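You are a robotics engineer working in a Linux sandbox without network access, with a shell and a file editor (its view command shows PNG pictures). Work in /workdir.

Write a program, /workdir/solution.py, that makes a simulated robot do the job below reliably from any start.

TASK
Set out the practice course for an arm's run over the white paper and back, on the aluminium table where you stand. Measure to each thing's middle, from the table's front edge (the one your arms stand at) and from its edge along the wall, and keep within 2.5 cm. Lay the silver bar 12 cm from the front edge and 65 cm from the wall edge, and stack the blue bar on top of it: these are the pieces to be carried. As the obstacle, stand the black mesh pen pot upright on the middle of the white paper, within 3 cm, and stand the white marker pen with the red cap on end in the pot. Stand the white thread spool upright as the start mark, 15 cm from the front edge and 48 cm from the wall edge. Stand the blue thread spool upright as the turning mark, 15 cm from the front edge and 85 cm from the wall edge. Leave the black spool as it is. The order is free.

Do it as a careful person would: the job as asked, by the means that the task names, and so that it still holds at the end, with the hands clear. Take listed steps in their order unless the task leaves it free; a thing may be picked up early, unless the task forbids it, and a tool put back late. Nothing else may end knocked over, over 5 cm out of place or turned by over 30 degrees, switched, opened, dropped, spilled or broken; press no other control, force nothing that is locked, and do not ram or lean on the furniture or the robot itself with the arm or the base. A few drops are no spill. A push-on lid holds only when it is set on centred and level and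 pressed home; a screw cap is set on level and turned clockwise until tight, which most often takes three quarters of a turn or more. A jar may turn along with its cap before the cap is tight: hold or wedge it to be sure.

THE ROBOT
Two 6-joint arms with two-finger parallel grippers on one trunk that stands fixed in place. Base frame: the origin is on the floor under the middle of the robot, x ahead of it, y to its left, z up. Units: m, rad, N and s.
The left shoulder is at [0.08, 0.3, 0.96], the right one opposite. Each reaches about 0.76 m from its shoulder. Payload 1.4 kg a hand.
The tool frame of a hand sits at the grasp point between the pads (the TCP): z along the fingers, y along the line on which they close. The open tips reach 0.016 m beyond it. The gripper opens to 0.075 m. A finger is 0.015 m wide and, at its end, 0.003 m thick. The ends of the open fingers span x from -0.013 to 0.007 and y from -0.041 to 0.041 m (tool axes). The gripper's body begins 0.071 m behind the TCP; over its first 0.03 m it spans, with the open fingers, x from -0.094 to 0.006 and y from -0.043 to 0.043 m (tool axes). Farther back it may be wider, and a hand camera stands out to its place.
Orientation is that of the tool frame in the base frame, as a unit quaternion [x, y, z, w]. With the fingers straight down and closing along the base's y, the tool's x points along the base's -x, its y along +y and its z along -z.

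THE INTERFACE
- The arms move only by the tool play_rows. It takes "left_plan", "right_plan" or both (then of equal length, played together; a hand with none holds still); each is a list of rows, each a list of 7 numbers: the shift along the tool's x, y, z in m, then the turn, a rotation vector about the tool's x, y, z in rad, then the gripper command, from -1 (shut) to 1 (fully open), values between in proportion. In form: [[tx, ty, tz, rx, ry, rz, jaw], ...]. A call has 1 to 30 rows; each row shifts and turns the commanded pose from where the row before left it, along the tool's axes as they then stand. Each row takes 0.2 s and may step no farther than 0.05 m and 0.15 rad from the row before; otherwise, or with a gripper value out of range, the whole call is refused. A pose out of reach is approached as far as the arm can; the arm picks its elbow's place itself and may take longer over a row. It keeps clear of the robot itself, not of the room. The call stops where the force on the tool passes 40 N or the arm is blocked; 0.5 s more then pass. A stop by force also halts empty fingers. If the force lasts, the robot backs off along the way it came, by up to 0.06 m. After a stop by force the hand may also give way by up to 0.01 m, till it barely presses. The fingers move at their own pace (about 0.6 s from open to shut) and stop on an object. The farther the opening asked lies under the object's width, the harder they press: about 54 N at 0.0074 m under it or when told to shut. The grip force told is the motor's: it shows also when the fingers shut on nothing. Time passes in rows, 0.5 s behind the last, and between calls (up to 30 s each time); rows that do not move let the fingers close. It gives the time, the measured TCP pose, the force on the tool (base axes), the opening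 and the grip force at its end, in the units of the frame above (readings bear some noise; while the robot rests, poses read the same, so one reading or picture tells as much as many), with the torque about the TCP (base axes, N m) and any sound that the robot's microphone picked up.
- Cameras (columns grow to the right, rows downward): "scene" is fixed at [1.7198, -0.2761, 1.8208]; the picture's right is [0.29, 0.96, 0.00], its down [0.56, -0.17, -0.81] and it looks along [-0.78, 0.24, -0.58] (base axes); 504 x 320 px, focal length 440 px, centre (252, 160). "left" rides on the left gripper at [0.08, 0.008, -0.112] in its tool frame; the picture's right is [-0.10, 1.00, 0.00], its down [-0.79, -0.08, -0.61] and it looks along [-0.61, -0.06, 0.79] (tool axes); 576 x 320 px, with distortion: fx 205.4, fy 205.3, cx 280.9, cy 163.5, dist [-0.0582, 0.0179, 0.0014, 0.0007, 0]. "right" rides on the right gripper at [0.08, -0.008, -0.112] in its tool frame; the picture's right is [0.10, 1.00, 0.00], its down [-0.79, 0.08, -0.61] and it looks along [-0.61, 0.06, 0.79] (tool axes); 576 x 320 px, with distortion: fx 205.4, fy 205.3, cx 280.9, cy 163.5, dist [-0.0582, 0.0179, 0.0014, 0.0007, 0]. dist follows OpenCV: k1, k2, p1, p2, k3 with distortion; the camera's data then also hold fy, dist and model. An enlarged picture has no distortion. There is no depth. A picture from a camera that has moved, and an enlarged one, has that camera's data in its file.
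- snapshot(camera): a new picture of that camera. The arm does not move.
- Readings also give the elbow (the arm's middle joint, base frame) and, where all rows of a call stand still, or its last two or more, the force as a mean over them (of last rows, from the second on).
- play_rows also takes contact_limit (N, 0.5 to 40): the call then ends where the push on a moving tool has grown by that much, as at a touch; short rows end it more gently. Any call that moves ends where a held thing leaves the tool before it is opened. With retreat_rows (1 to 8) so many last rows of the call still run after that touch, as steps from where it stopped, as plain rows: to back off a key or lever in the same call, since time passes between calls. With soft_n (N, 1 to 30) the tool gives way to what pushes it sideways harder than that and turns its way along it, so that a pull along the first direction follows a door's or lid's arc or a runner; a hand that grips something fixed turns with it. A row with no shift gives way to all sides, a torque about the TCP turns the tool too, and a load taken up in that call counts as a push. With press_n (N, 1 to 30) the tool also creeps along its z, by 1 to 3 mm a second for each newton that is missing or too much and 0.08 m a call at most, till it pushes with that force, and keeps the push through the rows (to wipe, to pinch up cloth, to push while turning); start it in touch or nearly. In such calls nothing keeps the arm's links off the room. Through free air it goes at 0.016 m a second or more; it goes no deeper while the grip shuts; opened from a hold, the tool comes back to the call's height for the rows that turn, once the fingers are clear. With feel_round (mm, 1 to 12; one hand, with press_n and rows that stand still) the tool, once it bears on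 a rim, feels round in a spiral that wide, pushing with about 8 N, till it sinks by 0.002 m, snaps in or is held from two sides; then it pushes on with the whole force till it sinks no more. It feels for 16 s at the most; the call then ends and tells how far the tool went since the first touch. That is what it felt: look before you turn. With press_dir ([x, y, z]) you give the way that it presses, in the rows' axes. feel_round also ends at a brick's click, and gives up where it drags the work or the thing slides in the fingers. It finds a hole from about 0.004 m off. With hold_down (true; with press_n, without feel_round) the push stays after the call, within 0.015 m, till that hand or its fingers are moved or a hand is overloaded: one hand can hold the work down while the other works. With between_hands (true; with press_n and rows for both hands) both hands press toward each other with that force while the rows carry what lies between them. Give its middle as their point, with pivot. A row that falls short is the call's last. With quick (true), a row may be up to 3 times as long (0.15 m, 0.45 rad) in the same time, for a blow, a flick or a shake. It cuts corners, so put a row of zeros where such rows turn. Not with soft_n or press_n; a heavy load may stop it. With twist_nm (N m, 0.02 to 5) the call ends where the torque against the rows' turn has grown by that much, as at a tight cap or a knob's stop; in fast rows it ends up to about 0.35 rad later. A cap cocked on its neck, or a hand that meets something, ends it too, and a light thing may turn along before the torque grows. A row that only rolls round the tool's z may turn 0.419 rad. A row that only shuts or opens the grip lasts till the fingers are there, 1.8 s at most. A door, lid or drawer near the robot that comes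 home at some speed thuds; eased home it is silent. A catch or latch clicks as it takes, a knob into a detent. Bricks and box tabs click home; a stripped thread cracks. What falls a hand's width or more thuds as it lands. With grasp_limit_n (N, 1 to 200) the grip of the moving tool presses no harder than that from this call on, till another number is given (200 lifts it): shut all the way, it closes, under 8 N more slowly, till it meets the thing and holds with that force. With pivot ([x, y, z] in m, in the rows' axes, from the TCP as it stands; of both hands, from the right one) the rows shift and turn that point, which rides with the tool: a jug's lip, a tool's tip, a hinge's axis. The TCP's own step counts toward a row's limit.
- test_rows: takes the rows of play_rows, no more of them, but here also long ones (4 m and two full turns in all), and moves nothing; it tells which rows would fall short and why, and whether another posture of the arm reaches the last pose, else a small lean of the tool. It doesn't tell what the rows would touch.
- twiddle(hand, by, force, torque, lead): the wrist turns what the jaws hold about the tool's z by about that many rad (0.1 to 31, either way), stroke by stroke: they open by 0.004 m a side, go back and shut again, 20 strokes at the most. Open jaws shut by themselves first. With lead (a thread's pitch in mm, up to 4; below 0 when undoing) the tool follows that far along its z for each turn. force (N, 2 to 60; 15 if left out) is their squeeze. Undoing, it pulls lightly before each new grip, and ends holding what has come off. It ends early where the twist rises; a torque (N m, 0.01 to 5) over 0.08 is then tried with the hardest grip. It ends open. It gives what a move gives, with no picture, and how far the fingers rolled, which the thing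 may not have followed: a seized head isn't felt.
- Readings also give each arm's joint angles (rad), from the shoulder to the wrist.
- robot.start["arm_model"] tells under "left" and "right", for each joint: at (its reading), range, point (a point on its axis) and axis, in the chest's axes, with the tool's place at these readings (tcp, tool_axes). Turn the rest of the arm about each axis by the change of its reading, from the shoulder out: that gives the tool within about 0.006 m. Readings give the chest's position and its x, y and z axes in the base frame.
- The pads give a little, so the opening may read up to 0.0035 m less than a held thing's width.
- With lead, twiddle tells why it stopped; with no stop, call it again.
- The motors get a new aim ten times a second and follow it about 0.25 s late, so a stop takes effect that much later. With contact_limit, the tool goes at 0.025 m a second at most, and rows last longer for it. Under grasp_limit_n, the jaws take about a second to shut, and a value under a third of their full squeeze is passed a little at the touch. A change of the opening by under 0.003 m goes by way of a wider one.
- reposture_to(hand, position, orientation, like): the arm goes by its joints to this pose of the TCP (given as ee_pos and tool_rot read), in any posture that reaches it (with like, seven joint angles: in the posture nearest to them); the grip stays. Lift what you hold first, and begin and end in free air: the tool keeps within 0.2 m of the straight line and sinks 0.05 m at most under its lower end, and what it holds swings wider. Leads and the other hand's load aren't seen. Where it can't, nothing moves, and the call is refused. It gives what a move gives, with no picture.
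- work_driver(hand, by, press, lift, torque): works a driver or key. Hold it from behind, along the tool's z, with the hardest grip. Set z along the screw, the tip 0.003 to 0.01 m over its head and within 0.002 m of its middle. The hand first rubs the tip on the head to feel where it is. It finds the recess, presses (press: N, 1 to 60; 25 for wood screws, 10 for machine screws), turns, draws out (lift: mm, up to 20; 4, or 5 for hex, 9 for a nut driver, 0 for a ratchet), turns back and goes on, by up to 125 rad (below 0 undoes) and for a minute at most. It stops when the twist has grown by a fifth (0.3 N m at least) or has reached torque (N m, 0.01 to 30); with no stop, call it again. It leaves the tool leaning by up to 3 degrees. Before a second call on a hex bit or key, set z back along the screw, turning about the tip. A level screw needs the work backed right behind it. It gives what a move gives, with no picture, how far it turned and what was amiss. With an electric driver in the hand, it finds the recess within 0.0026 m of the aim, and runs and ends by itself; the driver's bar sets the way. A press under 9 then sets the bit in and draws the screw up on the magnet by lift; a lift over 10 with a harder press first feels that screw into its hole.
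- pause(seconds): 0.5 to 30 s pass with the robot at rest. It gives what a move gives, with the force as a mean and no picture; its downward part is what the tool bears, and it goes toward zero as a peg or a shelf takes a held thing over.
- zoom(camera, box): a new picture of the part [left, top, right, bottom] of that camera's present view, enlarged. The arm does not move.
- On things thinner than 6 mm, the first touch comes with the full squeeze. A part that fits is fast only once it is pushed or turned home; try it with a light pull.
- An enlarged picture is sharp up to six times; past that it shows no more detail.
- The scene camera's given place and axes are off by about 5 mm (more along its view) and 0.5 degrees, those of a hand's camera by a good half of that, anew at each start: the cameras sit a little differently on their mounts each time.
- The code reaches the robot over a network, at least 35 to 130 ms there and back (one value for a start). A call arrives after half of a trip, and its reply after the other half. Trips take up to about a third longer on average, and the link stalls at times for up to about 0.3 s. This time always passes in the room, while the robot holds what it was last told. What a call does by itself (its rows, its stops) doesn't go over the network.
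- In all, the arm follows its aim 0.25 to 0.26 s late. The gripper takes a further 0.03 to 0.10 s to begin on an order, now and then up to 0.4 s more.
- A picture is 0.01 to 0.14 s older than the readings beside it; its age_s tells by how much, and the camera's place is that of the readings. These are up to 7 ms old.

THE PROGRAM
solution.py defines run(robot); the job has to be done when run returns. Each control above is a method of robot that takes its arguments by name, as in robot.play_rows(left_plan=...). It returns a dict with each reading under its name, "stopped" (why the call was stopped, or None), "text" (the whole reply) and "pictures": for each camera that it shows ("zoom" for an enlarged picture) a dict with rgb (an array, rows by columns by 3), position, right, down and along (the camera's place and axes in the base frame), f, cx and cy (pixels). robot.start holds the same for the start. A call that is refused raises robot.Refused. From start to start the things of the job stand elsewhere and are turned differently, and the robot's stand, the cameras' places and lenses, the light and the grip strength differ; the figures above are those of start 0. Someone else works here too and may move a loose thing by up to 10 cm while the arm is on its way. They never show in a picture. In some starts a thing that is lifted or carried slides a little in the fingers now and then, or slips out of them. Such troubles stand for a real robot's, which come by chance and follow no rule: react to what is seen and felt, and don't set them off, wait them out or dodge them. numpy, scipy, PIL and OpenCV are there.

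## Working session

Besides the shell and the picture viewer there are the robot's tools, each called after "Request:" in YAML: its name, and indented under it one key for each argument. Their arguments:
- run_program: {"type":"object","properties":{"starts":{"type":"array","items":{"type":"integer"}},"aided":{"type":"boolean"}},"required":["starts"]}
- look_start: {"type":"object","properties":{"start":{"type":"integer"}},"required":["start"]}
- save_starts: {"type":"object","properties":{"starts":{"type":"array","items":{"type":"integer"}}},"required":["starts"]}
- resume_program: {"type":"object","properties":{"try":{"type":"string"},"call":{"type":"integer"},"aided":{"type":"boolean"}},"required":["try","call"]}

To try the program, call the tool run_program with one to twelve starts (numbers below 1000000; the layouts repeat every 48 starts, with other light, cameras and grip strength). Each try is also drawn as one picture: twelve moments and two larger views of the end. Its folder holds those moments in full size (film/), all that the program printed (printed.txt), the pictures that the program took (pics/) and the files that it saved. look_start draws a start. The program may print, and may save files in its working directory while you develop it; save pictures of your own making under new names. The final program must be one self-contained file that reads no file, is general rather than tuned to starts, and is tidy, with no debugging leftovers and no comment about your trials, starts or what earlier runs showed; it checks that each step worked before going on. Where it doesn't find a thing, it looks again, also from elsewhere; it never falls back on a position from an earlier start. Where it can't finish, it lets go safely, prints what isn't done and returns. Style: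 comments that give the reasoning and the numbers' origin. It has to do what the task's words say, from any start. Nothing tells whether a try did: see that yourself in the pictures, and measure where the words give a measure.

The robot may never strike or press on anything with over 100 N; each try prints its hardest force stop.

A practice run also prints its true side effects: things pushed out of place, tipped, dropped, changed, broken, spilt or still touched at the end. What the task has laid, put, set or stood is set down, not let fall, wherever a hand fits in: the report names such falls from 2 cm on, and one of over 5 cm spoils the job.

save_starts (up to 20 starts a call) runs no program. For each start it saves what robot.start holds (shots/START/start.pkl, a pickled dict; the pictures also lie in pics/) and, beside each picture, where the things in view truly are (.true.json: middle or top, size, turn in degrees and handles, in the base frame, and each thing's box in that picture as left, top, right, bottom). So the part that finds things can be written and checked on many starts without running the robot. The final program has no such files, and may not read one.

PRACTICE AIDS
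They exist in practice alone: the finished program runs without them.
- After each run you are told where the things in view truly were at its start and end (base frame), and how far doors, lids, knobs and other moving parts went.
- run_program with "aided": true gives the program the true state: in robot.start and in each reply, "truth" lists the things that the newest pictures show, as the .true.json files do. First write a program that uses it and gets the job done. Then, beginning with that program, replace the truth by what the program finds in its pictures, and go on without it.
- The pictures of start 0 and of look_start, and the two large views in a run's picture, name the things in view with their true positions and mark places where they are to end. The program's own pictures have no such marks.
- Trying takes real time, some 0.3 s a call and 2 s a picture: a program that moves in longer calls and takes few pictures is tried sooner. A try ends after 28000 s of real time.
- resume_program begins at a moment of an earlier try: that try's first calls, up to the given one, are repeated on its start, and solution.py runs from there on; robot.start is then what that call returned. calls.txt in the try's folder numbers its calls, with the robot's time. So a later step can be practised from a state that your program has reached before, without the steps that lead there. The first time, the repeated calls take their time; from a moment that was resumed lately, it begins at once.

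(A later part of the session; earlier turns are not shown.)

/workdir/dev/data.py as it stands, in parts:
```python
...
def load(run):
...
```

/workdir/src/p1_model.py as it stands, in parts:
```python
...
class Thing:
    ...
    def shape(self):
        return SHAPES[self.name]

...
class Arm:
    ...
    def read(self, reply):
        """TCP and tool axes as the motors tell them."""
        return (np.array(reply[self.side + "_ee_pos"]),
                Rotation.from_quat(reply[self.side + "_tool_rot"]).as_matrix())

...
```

View /workdir/runs/024_start156/film.png

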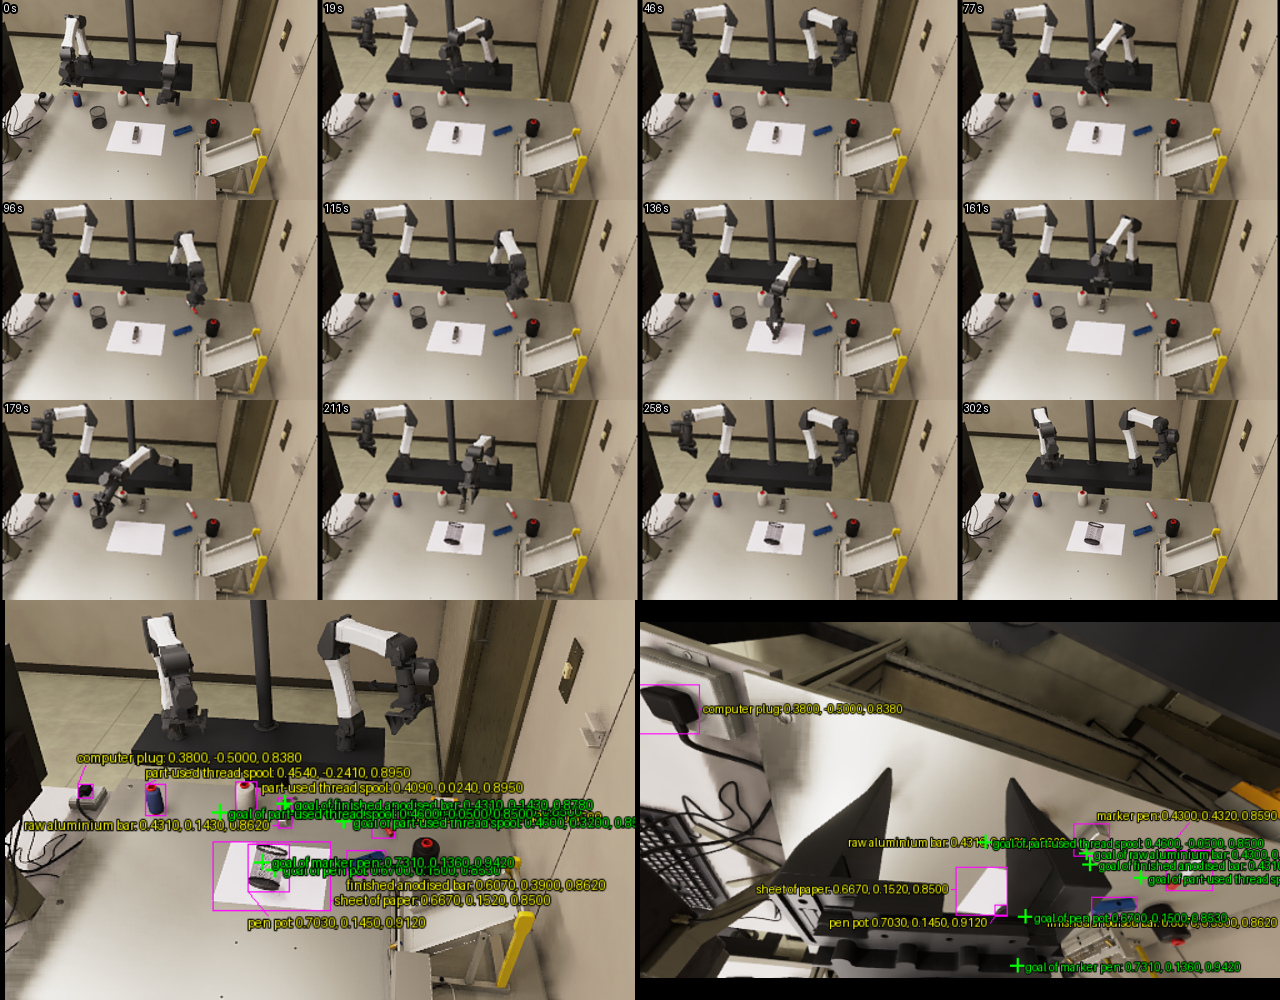

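```bash
cd /workdir; python3 - <<'E'
import cv2,numpy as np,pickle,glob
r='runs/024_start156/'
s=[cv2.imread(r+f) for f in ('v150_scene.jpg','v170_scene.jpg','v176_left.jpg','v187_right.jpg')]
print([x.shape for x in s])
h=400
top=np.hstack([cv2.resize(x,(576,int(576*x.shape[0]/x.shape[1])),interpolation=cv2.INTER_AREA) for x in s[:2]])
cv2.imwrite('view/a.png',np.vstack([top,np.hstack(s[2:])]))
L=pickle.load(open(r+'log.pkl','rb'))
for x in L:
    if x[1] in('zoom','snapshot') and x[0] in (147,148,165,166,167,168,176,198,206):
        for t in x[3].get('truth',[]):
            if 'pot' in t['name']: print(x[0],t)
for x in L:
    if x[1]=='play_rows' and x[0] in (208,211): print(x[3]['text'][:900])
E
tail -32 runs/024_start160/dbg.txt | cut -c1-170
```

```text
[(467, 1097, 3), (467, 1097, 3), (320, 576, 3), (320, 576, 3)]
147 {'name': 'pen pot', 'centre': [0.666, 0.155, 0.928], 'size': [0.08, 0.08, 0.098], 'yaw': -172.0, 'tilt': 5, 'foot_top_z': [0.875, 0.982]}
148 {'name': 'pen pot', 'centre': [0.666, 0.155, 0.928], 'size': [0.08, 0.08, 0.098], 'yaw': -172.0, 'tilt': 5, 'foot_top_z': [0.875, 0.982]}
165 {'name': 'pen pot', 'centre': [0.703, 0.145, 0.912], 'size': [0.08, 0.08, 0.098], 'yaw': -134.0, 'tilt': 37, 'foot_top_z': [0.84, 0.985]}
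166 {'name': 'pen pot', 'centre': [0.703, 0.145, 0.912], 'size': [0.08, 0.08, 0.098], 'yaw': -134.0, 'tilt': 37, 'foot_top_z': [0.84, 0.985]}
167 {'name': 'pen pot', 'centre': [0.703, 0.145, 0.912], 'size': [0.08, 0.08, 0.098], 'yaw': -134.0, 'tilt': 37, 'foot_top_z': [0.84, 0.985]}
168 {'name': 'pen pot', 'centre': [0.703, 0.145, 0.912], 'size': [0.08, 0.08, 0.098], 'yaw': -134.0, 'tilt': 37, 'foot_top_z': [0.84, 0.985]}
176 {'name': 'pen pot', 'centre': [0.703, 0.145, 0.912], 'size': [0.08, 0.08, 0.098], 'yaw': -134.0, 'tilt': 37, 'foot_top_z': [0.84, 0.985]}
198 {'name': 'pen pot', 'centre': [0.703, 0.145, 0.912], 'size': [0.08, 0.08, 0.098], 'yaw': -134.0, 'tilt': 37, 'foot_top_z': [0.84, 0.985]}
206 {'name': 'pen pot', 'centre': [0.703, 0.145, 0.912], 'size': [0.08, 0.08, 0.098], 'yaw': -134.0, 'tilt': 37, 'foot_top_z': [0.84, 0.985]}
time: 297.3
left_ee_pos: [0.1703, 0.4794, 1.0315]
left_tool_rot: [-0.466, 0.871, 0.067, 0.14]
left_ft_force: [0.1, -1.3, -1.0]
left_ft_torque: [-0.01, -0.01, 0.03]
left_grip_width: 0.0749
left_grasp_force: 0.0
left_joint angles: [-1.033, -0.326, 0.0, 1.883, 1.278, 1.543, -0.047]
left_elbow: [0.0264, 0.2452, 1.2106]
right_ee_pos: [0.2626, -0.2044, 1.0296]
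right_tool_rot: [-0.055, 0.998, -0.001, -0.012]
right_ft_force: [-2.5, -1.9, -2.6]
right_ft_torque: [-0.04, -0.04, 0.06]
right_grip_width: 0.075
right_grasp_force: 0.1
right_joint angles: [0.382, 0.012, 0.0, 1.621, 1.532, 1.564, 0.272]
right_elbow: [0.0816, -0.2862, 1.2242]
right hand out of reach, approached as far as the arm can: row 13 (row 13: joint 4 at its end (1 is at the shoulder); short by 0.011 m and 0.052 rad)
right joints allow a turn about the tool's z of: [1.047, -1.745]
chest position: [-0.0001, -0.0, 0.96]
chest axes: [[1
time: 301.9
left_ee_pos: [0.1702, 0.4794, 1.0315]
left_tool_rot: [-0.466, 0.871, 0.067, 0.14]
left_ft_force: [0.5, -0.8, -0.3]
left_ft_torque: [0.02, -0.04, 0.04]
left_grip_width: 0.0749
left_grasp_force: 0.0
left_joint angles: [-1.033, -0.326, 0.0, 1.883, 1.278, 1.543, -0.047]
left_elbow: [0.0264, 0.2452, 1.2106]
right_ee_pos: [0.2704, -0.1758, 1.0274]
right_tool_rot: [-0.109, 0.994, 0.003, -0.018]
right_ft_force: [0.5, 0.4, 0.7]
right_ft_torque: [-0.01, 0.02, -0.03]
right_grip_width: 0.075
right_grasp_force: 0.0
right_joint angles: [0.476, 0.096, 0.0, 1.543, 1.534, 1.553, 0.257]
right_elbow: [0.1001, -0.2804, 1.224]
right hand out of reach, approached as far as the arm can: row 4 (row 4: joint 4 at its end (1 is at the shoulder); short by 0.005 m and 0.017 rad)
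right joints allow a turn about the tool's z of: [1.745, -2.269]
chest position: [-0.0001, -0.0, 0.96]
chest axes: [[1.0, 0.0,
  #247 LOWERED -2.2
  #248 l fingers 0.021 -> w21.1 grip 0.0 z0.9397 F[-5.1  1.7 -0.7]
  #249 l fingers 0.034 -> w33.7 grip 0.1 z0.9398 F[-1.5  1.   0.1]
#CYC 2 l50 lean4 lift(-1,3) low-2 [5,1,11,8,8,0,-1] err(3,-1)0 h4 t7 press(1,0) rel(-5,-2) pot(-3,2) sink1
  #250 l go [0.65  0.17  0.938] y-8 t50 err(ahead,side,up)[ 0.4 -1.9  1.4] [0.3 0.7] F[-7.3  1.6 -1.7] w33.7 g0  
  #251 l fingers 0.000 -> w6.6 grip 58.8 z0.9393 F[-6.6  0.6 -0.2]
  #252 l go [0.65  0.17  0.966] y-8 t53 err(ahead,side,up)[ -4.6  -0.5 -25.6] [ 0.1 -3.6] F[-1.2 -0.9 -2.4] w6.8 g58  
  #253 l go [0.65  0.17  0.966] y-8 t53 err(ahead,side,up)[-1.   1.   1.1] [-0.2 -0.3] F[ 5.4 -1.5 -0.9] w6.8 g59  
  #254 l go [0.658 0.155 0.966] y-8 t53 err(ahead,side,up)[ 0.9  4.4 19.6] [-0.3  2.2] F[-3.6  1.9 -1.4] w6.8 g59  
  #255 l go [0.658 0.155 0.966] y-8 t53 err(ahead,side,up)[ 0.7  0.3 -1.7] [ 0.4 -0.3] F[-4.4  1.8 -0.9] w6.8 g59  
  #256 l go [0.658 0.155 0.954] y-8 t52 err(ahead,side,up)[ 0.1 -0.5  3.1] [0.2 0.2] F[1.8 0.7 0.8] w6.8 g58  CL
  #257 l go [0.658 0.155 0.947] y-8 t51 err(ahead,side,up)[-4.4  0.5 -2.4] [ 0.1 -1.1] F[-2.7  0.8 -1. ] w6.8 g58 stopped in row 4 (left hand): the force on the tool chan
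  #258 l go [0.658 0.155 0.935] y-8 t50 err(ahead,side,up)[-1.4  0.4  5.1] [0.2 0.3] F[-3.2  1.1 -0.3] w6.8 g59  CL
  #259 l go [0.658 0.155 0.93 ] y-8 t49 err(ahead,side,up)[ 3.4 -1.3  9.9] [-0.1  1.6] F[-1.2 -1.2  0.4] w6.8 g59  CL
  #260 l go [0.661 0.153 0.95 ] y-8 t52 err(ahead,side,up)[ 0.1  0.6 -9.5] [-0.1 -0.9] F[ 7.1 -2.3  2.7] w6.8 g59  
  #260 LOWERED 1.9
  #261 l go [0.661 0.154 0.935] y-8 t50 err(ahead,side,up)[ 1.6 -0.1  4.7] [-0.1  0.8] F[-1.6  0.8  0.4] w6.8 g59  
  #262 l go [0.624 0.164 0.94 ] y-8 t51 err(ahead,side,up)[ 7.2 -1.7 -0.1] [-0.1  1. ] F[ 7.1 -2.1  2. ] w6.8 g59  
  #263 l go [0.631 0.161 0.945] y-8 t53 err(ahead,side,up)[-1.3 -0.2 -4.7] [ 0.1 -0.4] F[ 6.6 -1.5  0.6] w6.8 g59  
  #264 l fingers 0.021 -> w20.9 grip 0.1 z0.9376 F[ 2.2 -1.2  0.1]
  #265 l fingers 0.034 -> w33.6 grip 0.1 z0.9375 F[3.4 0.  0.2]
#CYC 3 l50 lean0 lift(-2,2) low2 [7,12s,5,0,0] err(4,-1)1 h1 t2 press(2,1) rel(-2,2) pot(3,-25) sink-3 SLIDE p5 ask(-40,5) hand(-32,3)z-0 pot(-31,5)t3 paper(-32,3) turn0
  #266 l fingers 0.034 -> w33.6 grip 0.0 z0.9375 F[ 2.9 -0.8  0.1]
  #267 l go [0.627 0.163 0.966] y-8 t54 err(ahead,side,up)[-1.5 -0.1 -7.6] [-0.  -0.9] F[ 0.5  0.8 -1.7] w33.6 g0  
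  #268 l go [0.627 0.163 0.966] y-8 t54 err(ahead,side,up)[-1.   0.4 -1.3] [-0.1 -0.3] F[ 0.7 -0.1 -3.2] w33.6 g0  
  #269 l go [0.595 0.167 1.005] y-8 t51 err(ahead,side,up)[ 0.2  3.2 -0.1] [-0.1  0.5] F[-0.3  1.  -4.1] w33.6 g0  
  #270 l go [0.556 0.192 1.032] y-2 t38 err(ahead,side,up)[-4.2 -6.6 13.1] [-0.8  0.9] F[-7.   1.3 -2.8] w33.6 g0  
  #271 l go [0.556 0.192 1.032] y-2 t38 err(ahead,side,up)[0.3 1.2 1. ] [0.3 0.2] F[-6.3  1.3 -2.2] w33.6 g0  
  #272 l go [0.168 0.468 1.03 ] y57 t15 err(ahead,side,up)[-1.8 -1.9 -3. ] [0.6 0. ] F[ 0.3 -2.  -2.2] w33.6 g0  
  #273 l fingers 0.075 -> w74.6 grip 0.0 z1.0275 F[-0.1 -1.6 -1.7]
toppled
Not in place: blue bar, white spool, pot, blue spool, marker
```

View /workdir/view/a.png

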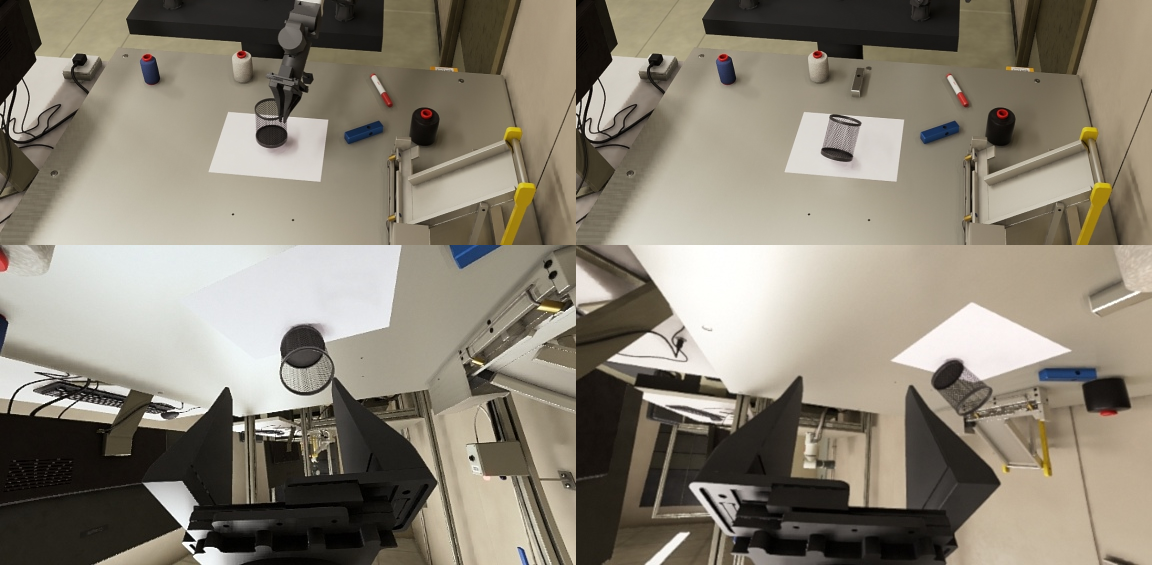

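```bash
cd /workdir; grep -B26 "CYC 5" runs/024_start144/dbg.txt | head -12 | cut -c1-150; echo; grep -B22 "CYC 7" runs/024_start165/dbg.txt | head -9 | cut -c1-150; echo; sed -n '/#32 MOVE/,/#95 MOVE/p' runs/024_start163/dbg.txt | grep -v "1.03" | cut -c1-200 | head -20; grep -n "40 N\|passed\|force on" runs/024_start163/dbg.txt | grep -v "the force on the tool chan\| the f$\|the force $" | head -5 | cut -c1-250
```

```text
  #213 l go [0.71  0.133 0.94 ] y-9 t55 err(ahead,side,up)[-8.6  1.8  3. ] [-0.3 -1.6] F[ 7.8 -1.9  2.2] w7.0 g54 stopped in row 4 (left hand): the fo
  #214 l go [0.71  0.133 0.933] y-9 t54 err(ahead,side,up)[-6.1  1.5  9.3] [-0.2 -0.6] F[ 2.2 -0.8  0.8] w7.0 g54 stopped in row 4 (left hand): the fo
  #215 l go [0.704 0.136 0.942] y-9 t54 err(ahead,side,up)[0.2 0.2 0.2] [0. 0.] F[ 5.7 -2.8  0.2] w7.0 g54  
  #215 LOWERED -0.2
  #216 l fingers 0.021 -> w21.0 grip 0.0 z0.9419 F[-0.1  0.4  0.2]
  #217 l fingers 0.034 -> w33.9 grip 0.1 z0.9419 F[ 0.7 -0.7 -0.9]
#CYC 4 l55 lean0 lift(-2,2) low-0 [3s,10s,6s,7s,1s,0] err(-6,2)-1 h1 t1 press(-1,1) rel(0,0) pot(0,-1) sink-0
  #218 l go [0.699 0.135 0.942] y-9 t55 err(ahead,side,up)[ -4.1   0.6 -11.1] [-0.1 -1.6] F[14.8 -3.8  0.7] w33.9 g0  
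  #219 l go [0.699 0.135 0.942] y-9 t55 err(ahead,side,up)[-0.5 -0.6 -2.4] [ 0.1 -0.2] F[ 9.8 -3.1  1.4] w33.9 g0  
  #220 l fingers 0.000 -> w0.0 grip 41.3 z0.9412 F[ 8.1 -3.   0.1]
  #221 l go [0.699 0.135 0.97 ] y-9 t57 err(ahead,side,up)[ 0.4  0.5 -4.5] [ 0.1 -0.4] F[-2.7  2.1 -2. ] w0.0 g42  
  #222 l go [0.693 0.136 0.973] y-9 t62 err(ahead,side,up)[0.5 1.5 5.9] [0.3 0.2] F[ 8.6 -2.   1.2] w0.0 g42  

  #255 l fingers 0.034 -> w34.3 grip 0.0 z0.9468 F[-3.9  1.6 -0.1]
#CYC 6 l55 lean0 lift(0,1) low3 [1,0,10,7,8,0s,0] err(2,0)-0 h2 t2 press(0,1) rel(0,0) pot(0,0) sink1
  #256 l go [0.657 0.105 0.942] y-12 t55 err(ahead,side,up)[ 2.3  0.2 -6. ] [-0.1 -0.3] F[ 5.4 -0.7  0.4] w34.3 g0  
  #257 l go [0.657 0.105 0.942] y-12 t55 err(ahead,side,up)[-0.2  0.1 -7. ] [-0.1 -0.6] F[ 6.6 -1.7  0.4] w34.3 g0  
  #258 l go [0.657 0.105 0.942] y-12 t55 err(ahead,side,up)[-0.2 -0.1 -0.5] [ 0.  -0.1] F[ 0.4 -0.1 -1.8] w34.3 g0  
  #259 l fingers 0.000 -> w0.0 grip 42.7 z0.9427 F[ 7. -2.  1.]
  #260 l go [0.657 0.105 0.97 ] y-12 t58 err(ahead,side,up)[-1.1 -0.4 -2.7] [-0.  -0.4] F[ 2.  -0.9 -2.4] w0.0 g43  
  #261 l go [0.657 0.105 0.97 ] y-12 t58 err(ahead,side,up)[-0.8 -0.  -2.1] [ 0.1 -0.4] F[ 0.1  0.2 -1.9] w0.0 g43  
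  #262 l go [0.657 0.105 0.958] y-12 t56 err(ahead,side,up)[ 0.7  0.3 11.3] [0.1 1.3] F[-1.1  0.6 -0.5] w0.0 g42  CL

#32 MOVE 0s left silver (0.362,0.657,-178) -> silver (0.120,0.650,0) tilt 45/45 way 1 h3
  #33 l go [0.607 0.18  1.045] y5 t45 err(ahead,side,up)[0.1 4.3 3.4] [0.7 0.7] F[ 5.3 -2.4  2.6] w75.0 g0  
  #34 l go [0.641 0.146 0.94 ] y2 t45 err(ahead,side,up)[-1.4 -0.5  7.6] [-0.1  0.4] F[-1.7  0.   1.2] w75.0 g0  
  #41 aim corr [ 0.  -0.8  0. ] 0.5
  #42 l go [0.658 0.145 0.898] y2 t45 err(ahead,side,up)[-2.6 -2.8 -4.3] [-0.6 -0.7] F[-3.4 -0.2  0.4] w75.0 g0  
  #43 l go [0.658 0.145 0.898] y2 t45 err(ahead,side,up)[ 0.1 -1.5 -4.9] [-0.3 -0.3] F[-8.2  1.9 -2.1] w75.0 g0  
  #44 l go [0.658 0.145 0.898] y2 t45 err(ahead,side,up)[ 1.6 -0.4 -4.1] [-0.1  0.1] F[ 3.7 -1.6  0.1] w75.0 g0  
  #45 l go [0.658 0.145 0.898] y2 t45 err(ahead,side,up)[ 1.2 -0.2 -4. ] [-0.2  0. ] F[ 4.7 -1.5 -0.5] w75.0 g0  
  #46 l go [0.669 0.146 0.871] y2 t45 err(ahead,side,up)[-3.9  2.4 10.6] [ 0.3 -0.2] F[-7.8  1.   0.2] w75.0 g0  
  #47 l go [0.669 0.146 0.871] y2 t45 err(ahead,side,up)[ 1.1  0.4 -0.1] [ 0.3 -0.2] F[-6.8  2.4 -1. ] w75.0 g0  
  #48 l fingers 0.000 -> w24.7 grip 60.3 z0.8723 F[ 3.  -1.2  2.2]
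  #49 l go [0.673 0.145 0.899] y2 t47 err(ahead,side,up)[ -2.7   1.3 -25.7] [ 0.  -2.2] F[ 1.4 -0.4 -3.7] w24.7 g60  
  #50 l go [0.673 0.145 0.899] y2 t47 err(ahead,side,up)[-4.9  1.7 -5.5] [-0.  -1.7] F[-1.6  0.8 -3.9] w24.7 g60  
  #51 l go [0.673 0.145 0.899] y2 t47 err(ahead,side,up)[-2.4  0.7 -1.4] [ 0.1 -0.2] F[-3.5  0.8 -4.3] w24.7 g60  
  #52 l go [0.432 0.149 0.899] y0 t49 err(ahead,side,up)[57.2 -2.6 10.4] [-0.1  2.9] F[-2.   0.9 -0.2] w0.0 g42 stopped in row 13 (left hand): the held thing left the tool; the comma 
  #53 l fingers 0.014 -> w13.8 grip 0.1 z0.9091 F[-1.2  0.4  0. ]
  #54 l fingers 0.075 -> w75.1 grip 0.0 z0.9091 F[-0.2  0.9  0.2]
  #55 l go [0.492 0.146 0.937] y0 t55 err(ahead,side,up)[ 0.3  0.3 -7.4] [ 0. -1.] F[ 3.1 -1.1 -1.5] w75.1 g0  
  #56 l go [0.492 0.146 0.937] y0 t55 err(ahead,side,up)[1.  0.1 1.8] [-0.   0.1] F[ 1.  -0.4 -1.5] w75.1 g0  
  #57 l go [0.457 0.147 0.977] y0 t52 err(ahead,side,up)[ 0.2  1.  -3.1] [-0.2  0.4] F[ 2.8 -1.4 -2.2] w75.1 g0  
```

```bash
cd /workdir; python3 - <<'E'
import pickle
L=pickle.load(open('runs/024_start163/log.pkl','rb'))
for x in L:
    if x[1]=='play_rows' and x[3]['stopped'] and 'changed by' not in x[3]['stopped']: print(x[0],x[3]['stopped'][:200])
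E
sed -n '/#78 MOVE/,/#110 MOVE/p' runs/024_start151/dbg.txt | cut -c1-170 | head -16; sed -n '/#95 MOVE/,/#140 MOVE/p' runs/024_start163/dbg.txt | cut -c1-170 | head -30
```

```text
52 stopped in row 13 (left hand): the held thing left the tool; the commanded pose is now the measured one
111 stopped in row 1 (left hand): the force on the tool passed its limit at 40 N (the readings are from after the stop); the commanded pose is now the measured one
#78 MOVE 0s left silver (0.368,0.632,-178) -> silver (0.120,0.650,-0) tilt 50/50 way 1 h3
  #79 l go [0.624 0.141 1.043] y6 t50 err(ahead,side,up)[1.2 6.3 6.4] [0.9 0.7] F[-5.5  3.3 -1.3] w75.0 g0  
  #80 l go [0.624 0.141 1.043] y6 t50 err(ahead,side,up)[ 1.  -1.1  0.4] [-0.4  0. ] F[ 4.8 -1.2  4. ] w75.0 g0  
  #81 l go [0.647 0.11  0.938] y2 t50 err(ahead,side,up)[ 0.9 -0.2  3.2] [0.2 0.5] F[ 0.2 -1.6  1.3] w75.0 g0  
  #88 aim corr [ 0.1 -1.3  0. ] 0.3
  #89 l go [0.666 0.109 0.897] y3 t50 err(ahead,side,up)[-4.6 -2.2 -5.4] [-0.4 -0.6] F[-12.2   5.1  -0.3] w75.0 g0  
  #90 l go [0.666 0.109 0.897] y3 t50 err(ahead,side,up)[ 1.4 -3.3  2.4] [-0.3  0.4] F[-8.1  2.4 -0.9] w75.0 g0  
  #91 l go [0.666 0.109 0.897] y3 t50 err(ahead,side,up)[ 1.  -0.8 -0. ] [-0.   0.1] F[-4.4  0.7  0.1] w75.0 g0  
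  #92 l go [0.679 0.11  0.87 ] y3 t50 err(ahead,side,up)[-3.7  2.2 -0.5] [ 0.3 -0.7] F[-7.6  3.7  0.6] w75.0 g0  
  #93 l go [0.679 0.11  0.87 ] y3 t50 err(ahead,side,up)[ 1.3 -0.9  0.5] [-0.1  0.2] F[ 4.7 -2.8  1.5] w75.0 g0  
  #94 l fingers 0.000 -> w24.6 grip 57.2 z0.8707 F[-6.4  2.   0.8]
  #95 l go [0.682 0.109 0.898] y3 t52 err(ahead,side,up)[ -3.3  -0.6 -25.2] [-0.4 -2.2] F[14.6 -5.5 -1.6] w24.6 g57  
  #96 l go [0.682 0.109 0.898] y3 t52 err(ahead,side,up)[-1.   1.4  2.3] [-0.1 -0.4] F[-1.9  1.5 -1.2] w0.0 g38  
  #97 l fingers 0.014 -> w14.1 grip 0.1 z0.9065 F[ 7.2 -3.1 -0.1]
  #98 l fingers 0.075 -> w74.6 grip 0.1 z0.9060 F[0.4 0.  0. ]
  #99 l go [0.686 0.11  0.934] y3 t56 err(ahead,side,up)[-0.6 -0.1 -2.8] [-0.4 -0.5] F[-3.9  1.7 -3.5] w74.6 g0  
#95 MOVE 0s left silver (0.269,0.658,-179) -> silver (0.120,0.650,0) tilt 30/30 way 1 h3
  #96 l go [0.489 0.196 1.034] y10 t30 err(ahead,side,up)[0.3 4.7 0.7] [0.7 0.1] F[-5.7  1.4 -3.4] w75.1 g0  
  #97 l go [0.557 0.144 0.944] y1 t30 err(ahead,side,up)[-1.6 -0.8  0.7] [ 0.1 -0.4] F[-8.5  2.4 -2.3] w75.1 g0  
  #104 aim corr [ 0.  -0.8  0. ] 0.7
  #105 l go [0.569 0.144 0.901] y1 t30 err(ahead,side,up)[ 2.5 -3.5  6.9] [-0.8  1.1] F[ 1.3 -0.8  2.7] w75.1 g0  
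  #106 l go [0.569 0.144 0.901] y1 t30 err(ahead,side,up)[ 0.1 -1.9 -1.9] [-0.5  0.2] F[-6.1  2.   0.2] w75.1 g0  
  #107 l go [0.577 0.144 0.872] y1 t30 err(ahead,side,up)[-0.1 -0.7  2.5] [ 0. -0.] F[-0.7 -0.2  1.4] w75.1 g0  
  #108 l go [0.577 0.144 0.872] y1 t30 err(ahead,side,up)[-0.9  0.3 -2.6] [ 0.  -0.2] F[ 1.1 -1.2  1. ] w75.1 g0  
  #109 l go [0.577 0.144 0.872] y1 t30 err(ahead,side,up)[-0.7  0.6 -3.1] [ 0.  -0.3] F[-5.6  0.5 -0.1] w75.1 g0  
  #110 l go [0.577 0.144 0.872] y1 t30 err(ahead,side,up)[0.8 0.1 0.7] [ 0. -0.] F[-7.   1.3 -0.9] w75.1 g0  
  #111 l fingers 0.000 -> w24.8 grip 60.6 z0.8707 F[-0.7  0.3  0.5]
  #112 l go [0.58  0.143 0.9  ] y1 t33 err(ahead,side,up)[ -5.9   1.7 -17.7] [-0.1 -2.7] F[ 3.2 -1.1 -2.9] w24.8 g60  
  #113 l go [0.58  0.143 0.9  ] y1 t33 err(ahead,side,up)[-1.6  1.5 -1.8] [ 0.3 -0.5] F[ 3.5 -2.1 -2.3] w24.8 g60  
  #114 l go [0.432 0.15  0.9  ] y0 t34 err(ahead,side,up)[ 2.7 -0.3  0.4] [-0.4  0.5] F[ 3.  -1.5 -1.2] w24.8 g61  
  #115 l go [0.432 0.15  0.9  ] y0 t34 err(ahead,side,up)[0.4 0.5 0.8] [-0.3  0.6] F[ 3.7 -1.4 -3.1] w24.8 g60  
  #122 l go [0.431 0.15  0.89 ] y0 t33 err(ahead,side,up)[-0.1 -0.2  7.8] [0.4 1.3] F[-3.   1.  -1.5] w24.8 g60  CL
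  #123 l go [0.43  0.151 0.888] y0 t32 err(ahead,side,up)[-1.7 -1.  -1.8] [ 0.  -0.4] F[-6.1  1.8 -1.5] w24.8 g60  CL
  #124 l go [0.428 0.152 0.877] y0 t31 err(ahead,side,up)[ 0.4 -0.4  1. ] [0.2 0.1] F[-1.8  0.5  0.1] w24.8 g60  CL
  #125 l go [0.426 0.152 0.868] y0 t29 err(ahead,side,up)[ 1.8 -0.6  2. ] [0.1 0.3] F[-0.1  0.5 -0.6] w24.8 g60  CL
  #126 l go [0.425 0.153 0.859] y0 t28 err(ahead,side,up)[ 3.3 -1.2  9.2] [-0.1  1.2] F[-2.4  0.5  4.4] w24.8 g60  CL
  #127 l go [0.429 0.151 0.875] y0 t30 err(ahead,side,up)[-1.4 -0.2 -6.3] [-0.2 -1. ] F[-2.6  2.   0.5] w24.8 g60  
  #127 LOWERED -3.0
  #128 l fingers 0.039 -> w38.7 grip 0.0 z0.8695 F[-0.7  0.2  1.1]
  #129 l fingers 0.075 -> w74.7 grip 0.0 z0.8693 F[-1.6  0.5  1.1]
  #130 l go [0.435 0.149 0.897] y0 t34 err(ahead,side,up)[-0.8  2.1 -9. ] [ 0.3 -0.8] F[ 3.3 -0.4 -2. ] w74.7 g0  
  #131 l go [0.435 0.149 0.897] y0 t34 err(ahead,side,up)[-0.  -0.8  0.3] [-0.1 -0.1] F[-1.1  0.9 -2.3] w74.7 g0  
  #132 l go [0.411 0.151 0.942] y0 t30 err(ahead,side,up)[ 0.5  2.1 -0.5] [-0.1  0.5] F[ 0.3  0.7 -2.1] w74.7 g0  
  #133 l go [0.408 0.17  1.027] y-3 t30 err(ahead,side,up)[ 0.  -3.8 -0.9] [0.4 0. ] F[-0.7 -1.3 -2.3] w74.7 g0  
  #134 l go [0.168 0.468 1.03 ] y57 t15 err(ahead,side,up)[3.9 0.4 2. ] [-0.2  0.2] F[-0.8 -2.  -3.9] w74.7 g0  
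#JOB silver bar paper [-1.  4.]
```

```bash
cd /workdir; cat > dev/t33.py <<'E'
"""joint changes in lowering steps"""
exec(open('/workdir/dev/rl.py').read())
import re
free=[];cont=[];first=[]
for run in sorted(sum([glob.glob('runs/%s_*'%a) for a in sys.argv[1:]],[])):
    L={x[0]:x for x in pickle.load(open(run+'/log.pkl','rb')) if x[1]=='play_rows'}
    seq=[]
    for n in sorted(L):
        x=L[n]
        if 'contact_limit' in x[2]: seq.append(n)
        elif seq:
            side='left' if 'left_plan' in L[seq[0]][2] else 'right'
            prev=max(k for k in L if k<seq[0]); ns=[prev]+seq
            J=np.degrees([np.array(L[k][3][side+'_joint angles'])[[1,3,4]] for k in ns]); Z=np.array([L[k][3][side+'_ee_pos'][2] for k in ns])*1000
            dJ=np.diff(J,axis=0); dZ=-np.diff(Z); w=L[seq[0]][3][side+'_grip_width']
            if w>.0005:
                for i in range(len(seq)):
                    if dZ[i]<1.5:
                        row=np.r_[dZ[i],dJ[i],bool(L[seq[i]][3]['stopped']),i,1000*w]
                        if dZ[i:].sum()>5: free.append(row)
                        elif i==0 or dZ[i-1]>=1.5: first.append(np.r_[row,dJ[i-1]])
                        else: cont.append(row)
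            seq=[]
np.set_printoptions(precision=2)
for n,a in(('free',free),('first contact halt',first),('later contact',cont)):
    a=np.array(a); print(n,len(a)); a=a[a[:,4]==0]
    print(np.percentile(a[:,:4],[0,5,25,50,75,95,100],axis=0).T)
a=np.array(free); print(a[a[:,5]>1]); print(np.array(cont))
E
python3 dev/t33.py 024
```

```text
free 100
[[-6.7  -2.11 -0.7   0.25  1.    1.3   1.5 ]
 [-0.11  0.    0.    0.06  0.11  0.23  0.4 ]
 [-1.03 -0.52 -0.13  0.    0.11  0.4   0.69]
 [-1.43 -0.92 -0.42 -0.03  0.17  0.57  1.09]]
first contact halt 160
[[-0.6  -0.28  0.1   0.4   0.7   1.1   1.4 ]
 [-0.23  0.01  0.17  0.29  0.52  0.8   1.38]
 [-2.18 -1.02 -0.46 -0.11  0.    0.33  1.2 ]
 [-2.29 -1.18 -0.69 -0.4  -0.11  0.33  0.69]]
later contact 9
[[-0.3  -0.16  0.25  0.75  1.    1.13  1.2 ]
 [ 0.11  0.11  0.2   0.4   0.57  0.86  0.92]
 [-0.92 -0.8  -0.4  -0.06  0.11  0.23  0.29]
 [-1.32 -1.22 -1.03 -0.89 -0.69 -0.43 -0.29]]
[]
[[ 0.5   0.   -0.11  0.34  1.    3.    1.9 ]
 [ 1.    0.52 -0.17 -0.8   0.    4.    2.  ]
 [ 0.8   0.4  -0.34 -0.69  0.    5.    2.  ]
 [ 0.7   0.11  0.11 -0.29  0.    4.    4.9 ]
 [ 0.3   0.11  0.29 -1.03  0.    5.    4.9 ]
 [ 1.2   0.92 -0.57 -0.97  0.    4.    1.8 ]
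 [ 1.    0.4   0.06 -1.03  0.    5.    1.8 ]
 [-0.3   0.23  0.11 -1.32  0.    3.    1.8 ]
 [ 0.1   0.74 -0.92 -0.69  0.    4.    1.8 ]]
```

```bash
cd /workdir; for b in 016 017 018 019 020 021 022; do echo == $b $(cat runs/${b}_*/dbg.txt | grep -c " CYC ") cycles; cat runs/${b}_*/dbg.txt | grep "EVENT" | grep -v "CYC drop\|CYC paperdrop" | cut -c1-210 | head -8; done; cat runs/02[12]_*/dbg.txt | grep " CYC " | sed -E 's/.* height (-?[0-9]+) tilt ([0-9]+) .*/\2/' | sort -n | uniq -c | tr '\n' ';'; echo; cat runs/024_*/dbg.txt | grep "^#CYC" | sed -E 's/.* h-?[0-9]+ t([0-9]+) .*/\1/' | sort -n | uniq -c | tr '\n' ';'
```

```text
== 016 12 cycles
EVENT CYC 0 l y-7 t52 h88 low 5 rel [  1. -36. -43.] tilt 3 paper [6. 1.] [10. -3. -2.]/0 [ 9. -9.  0.]/0 [0. 0. 0.]/0
EVENT CYC 2 l y-21 t51 h88 low -0 rel [ -4. -39. -35.] tilt 2 paper [-3.  7.] [ 26. -20.  -4.]/10 [-3.  8. -6.]/0 [0. 0. 0.]/0
EVENT CYC 1 l y-18 t45 h88 low 0 rel [ -4.  34. -36.] tilt 2 paper [ 0. -7.] [115.  19. -11.]/90 [ 11. -11.   0.]/90 [0. 0. 0.]/90
EVENT CYC 0 l y-19 t52 h88 low 4 rel [ -1. -38. -39.] tilt 6 paper [12. -3.] [ 27. -29.   9.]/36 [ 40. -23. -13.]/0 [0. 0. 0.]/0
EVENT CYC 1 l y-19 t66 h96 low 5 rel [  5. -39. -48.] tilt 7 paper [23. -9.] [  20. -157.   -5.]/0 [0. 0. 0.]/0 [0. 0. 0.]/0
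EVENT CYC 15 l y-23 t42 h88 low -0 rel [ -2. -41. -37.] tilt 3 paper [ 6. -2.] [27. -9.  8.]/18 [ -3.   9. -10.]/0 [0. 0. 0.]/0
EVENT CYC 18 r y51 t53 h92 low 0 rel [ -3. -34. -42.] tilt 1 paper [-9.  1.] [21. 21.  8.]/59 [  3.  -7. -18.]/90 [-3.  8.  0.]/90
EVENT CYC 22 r y46 t56 h92 low 2 rel [  2.  39. -42.] tilt 4 paper [ 3. 13.] [ 44.  89. -12.]/90 [12.  6.  0.]/90 [0. 0. 0.]/90
== 017 13 cycles
EVENT CYC 3 V0 l y-23 t51 h88 low 0 rel [ -2. -40. -38.] tilt 2 paper [-6.  8.] [-1.  1.  0.]/2 [ 50. -36.   4.]/35 [ 18. -36. -13.]/0 [0. 0. 0.]/0
EVENT CYC 5 V2 l y-22 t51 h88 low -2 rel [ -5. -39. -35.] tilt 1 paper [ 7. -1.] [34.  2.  3.]/10 [-5.  0. -6.]/0 [0. 0. 0.]/0
EVENT CYC 13 V1 l y-26 t45 h88 low -4 rel [ -3. -40. -34.] tilt 2 paper [-6. -2.] [0. 0. 0.]/2 [26.  0. -4.]/0 [0. 0. 0.]/0 [0. 0. 0.]/0
EVENT CYC 17 V2 l y-11 t40 h88 low -3 rel [ -3. -38. -34.] tilt 1 paper [-7. -4.] [ -8. -21.   6.]/21 [ 12.   8. -11.]/0 [0. 0. 0.]/0
EVENT CYC 35 V2 r y30 t47 h88 low -4 rel [ -4. -34. -34.] tilt 2 paper [-5. -5.] [ 87.  38. -10.]/90 [ 6. 11.  0.]/90 [0. 0. 0.]/90
EVENT CYC 9 V0 r y34 t65 h96 low -0 rel [  0.  41. -44.] tilt 3 paper [10.  6.] [ 2. -1.  3.]/3 [ 32.  11. -17.]/0 [0. 0. 0.]/0 [0. 0. 0.]/0
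EVENT CYC 14 V2 l y-24 t41 h88 low -2 rel [ -3.  37. -36.] tilt 1 paper [2. 0.] [41.  9. 12.]/40 [31. 19. 10.]/129 [-96.  26. -23.]/180
EVENT CYC 4 V1 l y-18 t36 h88 low 0 rel [ -1. -39. -38.] tilt 1 paper [-5. -6.] [0. 0. 1.]/1 [ 26. -18.   8.]/20 [ -7.  11. -10.]/0 [0. 0. 0.]/0
== 018 4 cycles
#EVENT CYC 2 l y-19 t44 h88 low -7 rel [ -7. -37. -30.] tilt 1 turn -124.0
#EVENT CYC 6 r y39 t65 h96 low 5 rel [  1.  39. -49.] tilt 3 turn -106.0
#EVENT CYC 1 l y-23 t55 h92 low 1 rel [ -1.  36. -43.] tilt 3 turn -93.0
#EVENT CYC 5 r y21 t73 h100 low nan rel [ -2.  37. -52.] tilt 1 turn -137.0
== 019 108 cycles
== 020 136 cycles
#EVENT CYC paper-drop 4 l t50 w7.5 side1 height 5 tilt 0 d [30. -7. -5.] tilt 0 
#EVENT CYC paper-drop 8 l t55 w6.1 side-1 height 10 tilt 1 d [  1. -15. -10.] tilt 0 
#EVENT CYC paper-drop 10 l t50 w6.9 side1 height 15 tilt 2 d [42.  7. -7.] tilt 15 
#EVENT CYC paper-drop 13 l t55 w6.6 side1 height 14 tilt 3 d [47. 17. -3.] tilt 23 
#EVENT CYC paper-stay 7 l t50 w6.8 side1 height 1 tilt 2 d [  9.  48. -10.] tilt 90 
#EVENT CYC paper-drop 5 l t45 w5.7 side-1 height 5 tilt 0 d [ -0. -30.   7.] tilt 25 
#EVENT CYC paper-drop 8 l t40 w6.2 side1 height 14 tilt 1 d [ -7. -12. -14.] tilt 0 
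#EVENT CYC paper-drop 11 l t40 w6.0 side1 height 14 tilt 2 d [13. 24. -4.] tilt 19 
== 021 10 cycles
== 022 121 cycles
#EVENT CYC cage 2 l t55 w7.7 side-1 height 5 tilt 8 d [21.  9.  1.] tilt 11 lean 4 L1 low -0 back 0 13s,5,9,4,0 caged [21.  5.  2.]/13 hand [ 0. -0.  0.] 0
#EVENT CYC cage 7 l t50 w7.5 side1 height 8 tilt 15 d [-15.  -3.  -8.] tilt 0 lean 8 L2 low 2 [  3.  -1. -15.] 3.0s ,[ 6. -1. -8.] 3.0s  caged [-15.  -3.  -8.]/0 hand [-1.  0. -6.] -0
#EVENT CYC cage 2 l t40 w6.1 side1 height 5 tilt 8 d [-13.  -3.  -5.] tilt 0 lean 4 L1 low -4 back 0 3,9,4,6,7,0 caged [-13.  -3.  -5.]/0 hand [-3.  0. -1.] 0
#EVENT CYC cage 6 l t35 w5.5 side-1 height 6 tilt 10 d [-14.   2.  -6.] tilt 0 lean 8 L1 low -1 back -1 6,5,3,11,2,-0 caged [-14.   2.  -6.]/0 hand [-5. -1. -2.] -1
#EVENT CYC cage 7 l t50 w7.3 side1 height 8 tilt 14 d [-15.  -5.  -8.] tilt 0 lean 8 L2 low 2 [  0.   1. -20.] 3.0s ,[ 6.  0. -4.] 2.9s  caged [-15.  -5.  -8.]/0 hand [-1.  1. -7.] -1
#EVENT CYC cage 14 l t40 w5.9 side1 height 6 tilt 10 d [-12.  -2.  -6.] tilt 0 lean 8 L1 low -1 back 1 9,5,6,4,7,-0 caged [-12.  -2.  -6.]/0 hand [-3.  0. -2.] -0
#EVENT CYC cage 15 l t50 w7.0 side-1 height 8 tilt 13 d [-12.  -1.  -8.] tilt 0 lean 8 L2 low 4 [  2.  -2. -16.] 3.0s ,[ 5. -1. -6.] 3.1s  caged [-12.  -1.  -8.]/0 hand [ 1. -0.  0.] -2
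#EVENT CYC cage 6 l t50 w6.6 side-1 height 9 tilt 15 d [-14.  -0.  -9.] tilt 0 lean 8 L1 low 6 back 0 9,2,9,5,-0 caged [-14.  -0.  -9.]/0 hand [1. 0. 3.] -0
      8 0;      9 1;     12 2;     20 3;     12 4;      9 5;      3 6;      7 7;      8 8;     10 9;      8 10;      8 11;      5 12;      6 13;      3 14;      2 15;      1 16;
     16 1;     32 2;     27 3;     15 4;     19 5;      9 6;      6 7;      4 8;      1 9;      3 10;      1 11;      1 12;      1 14;      2 90;
```

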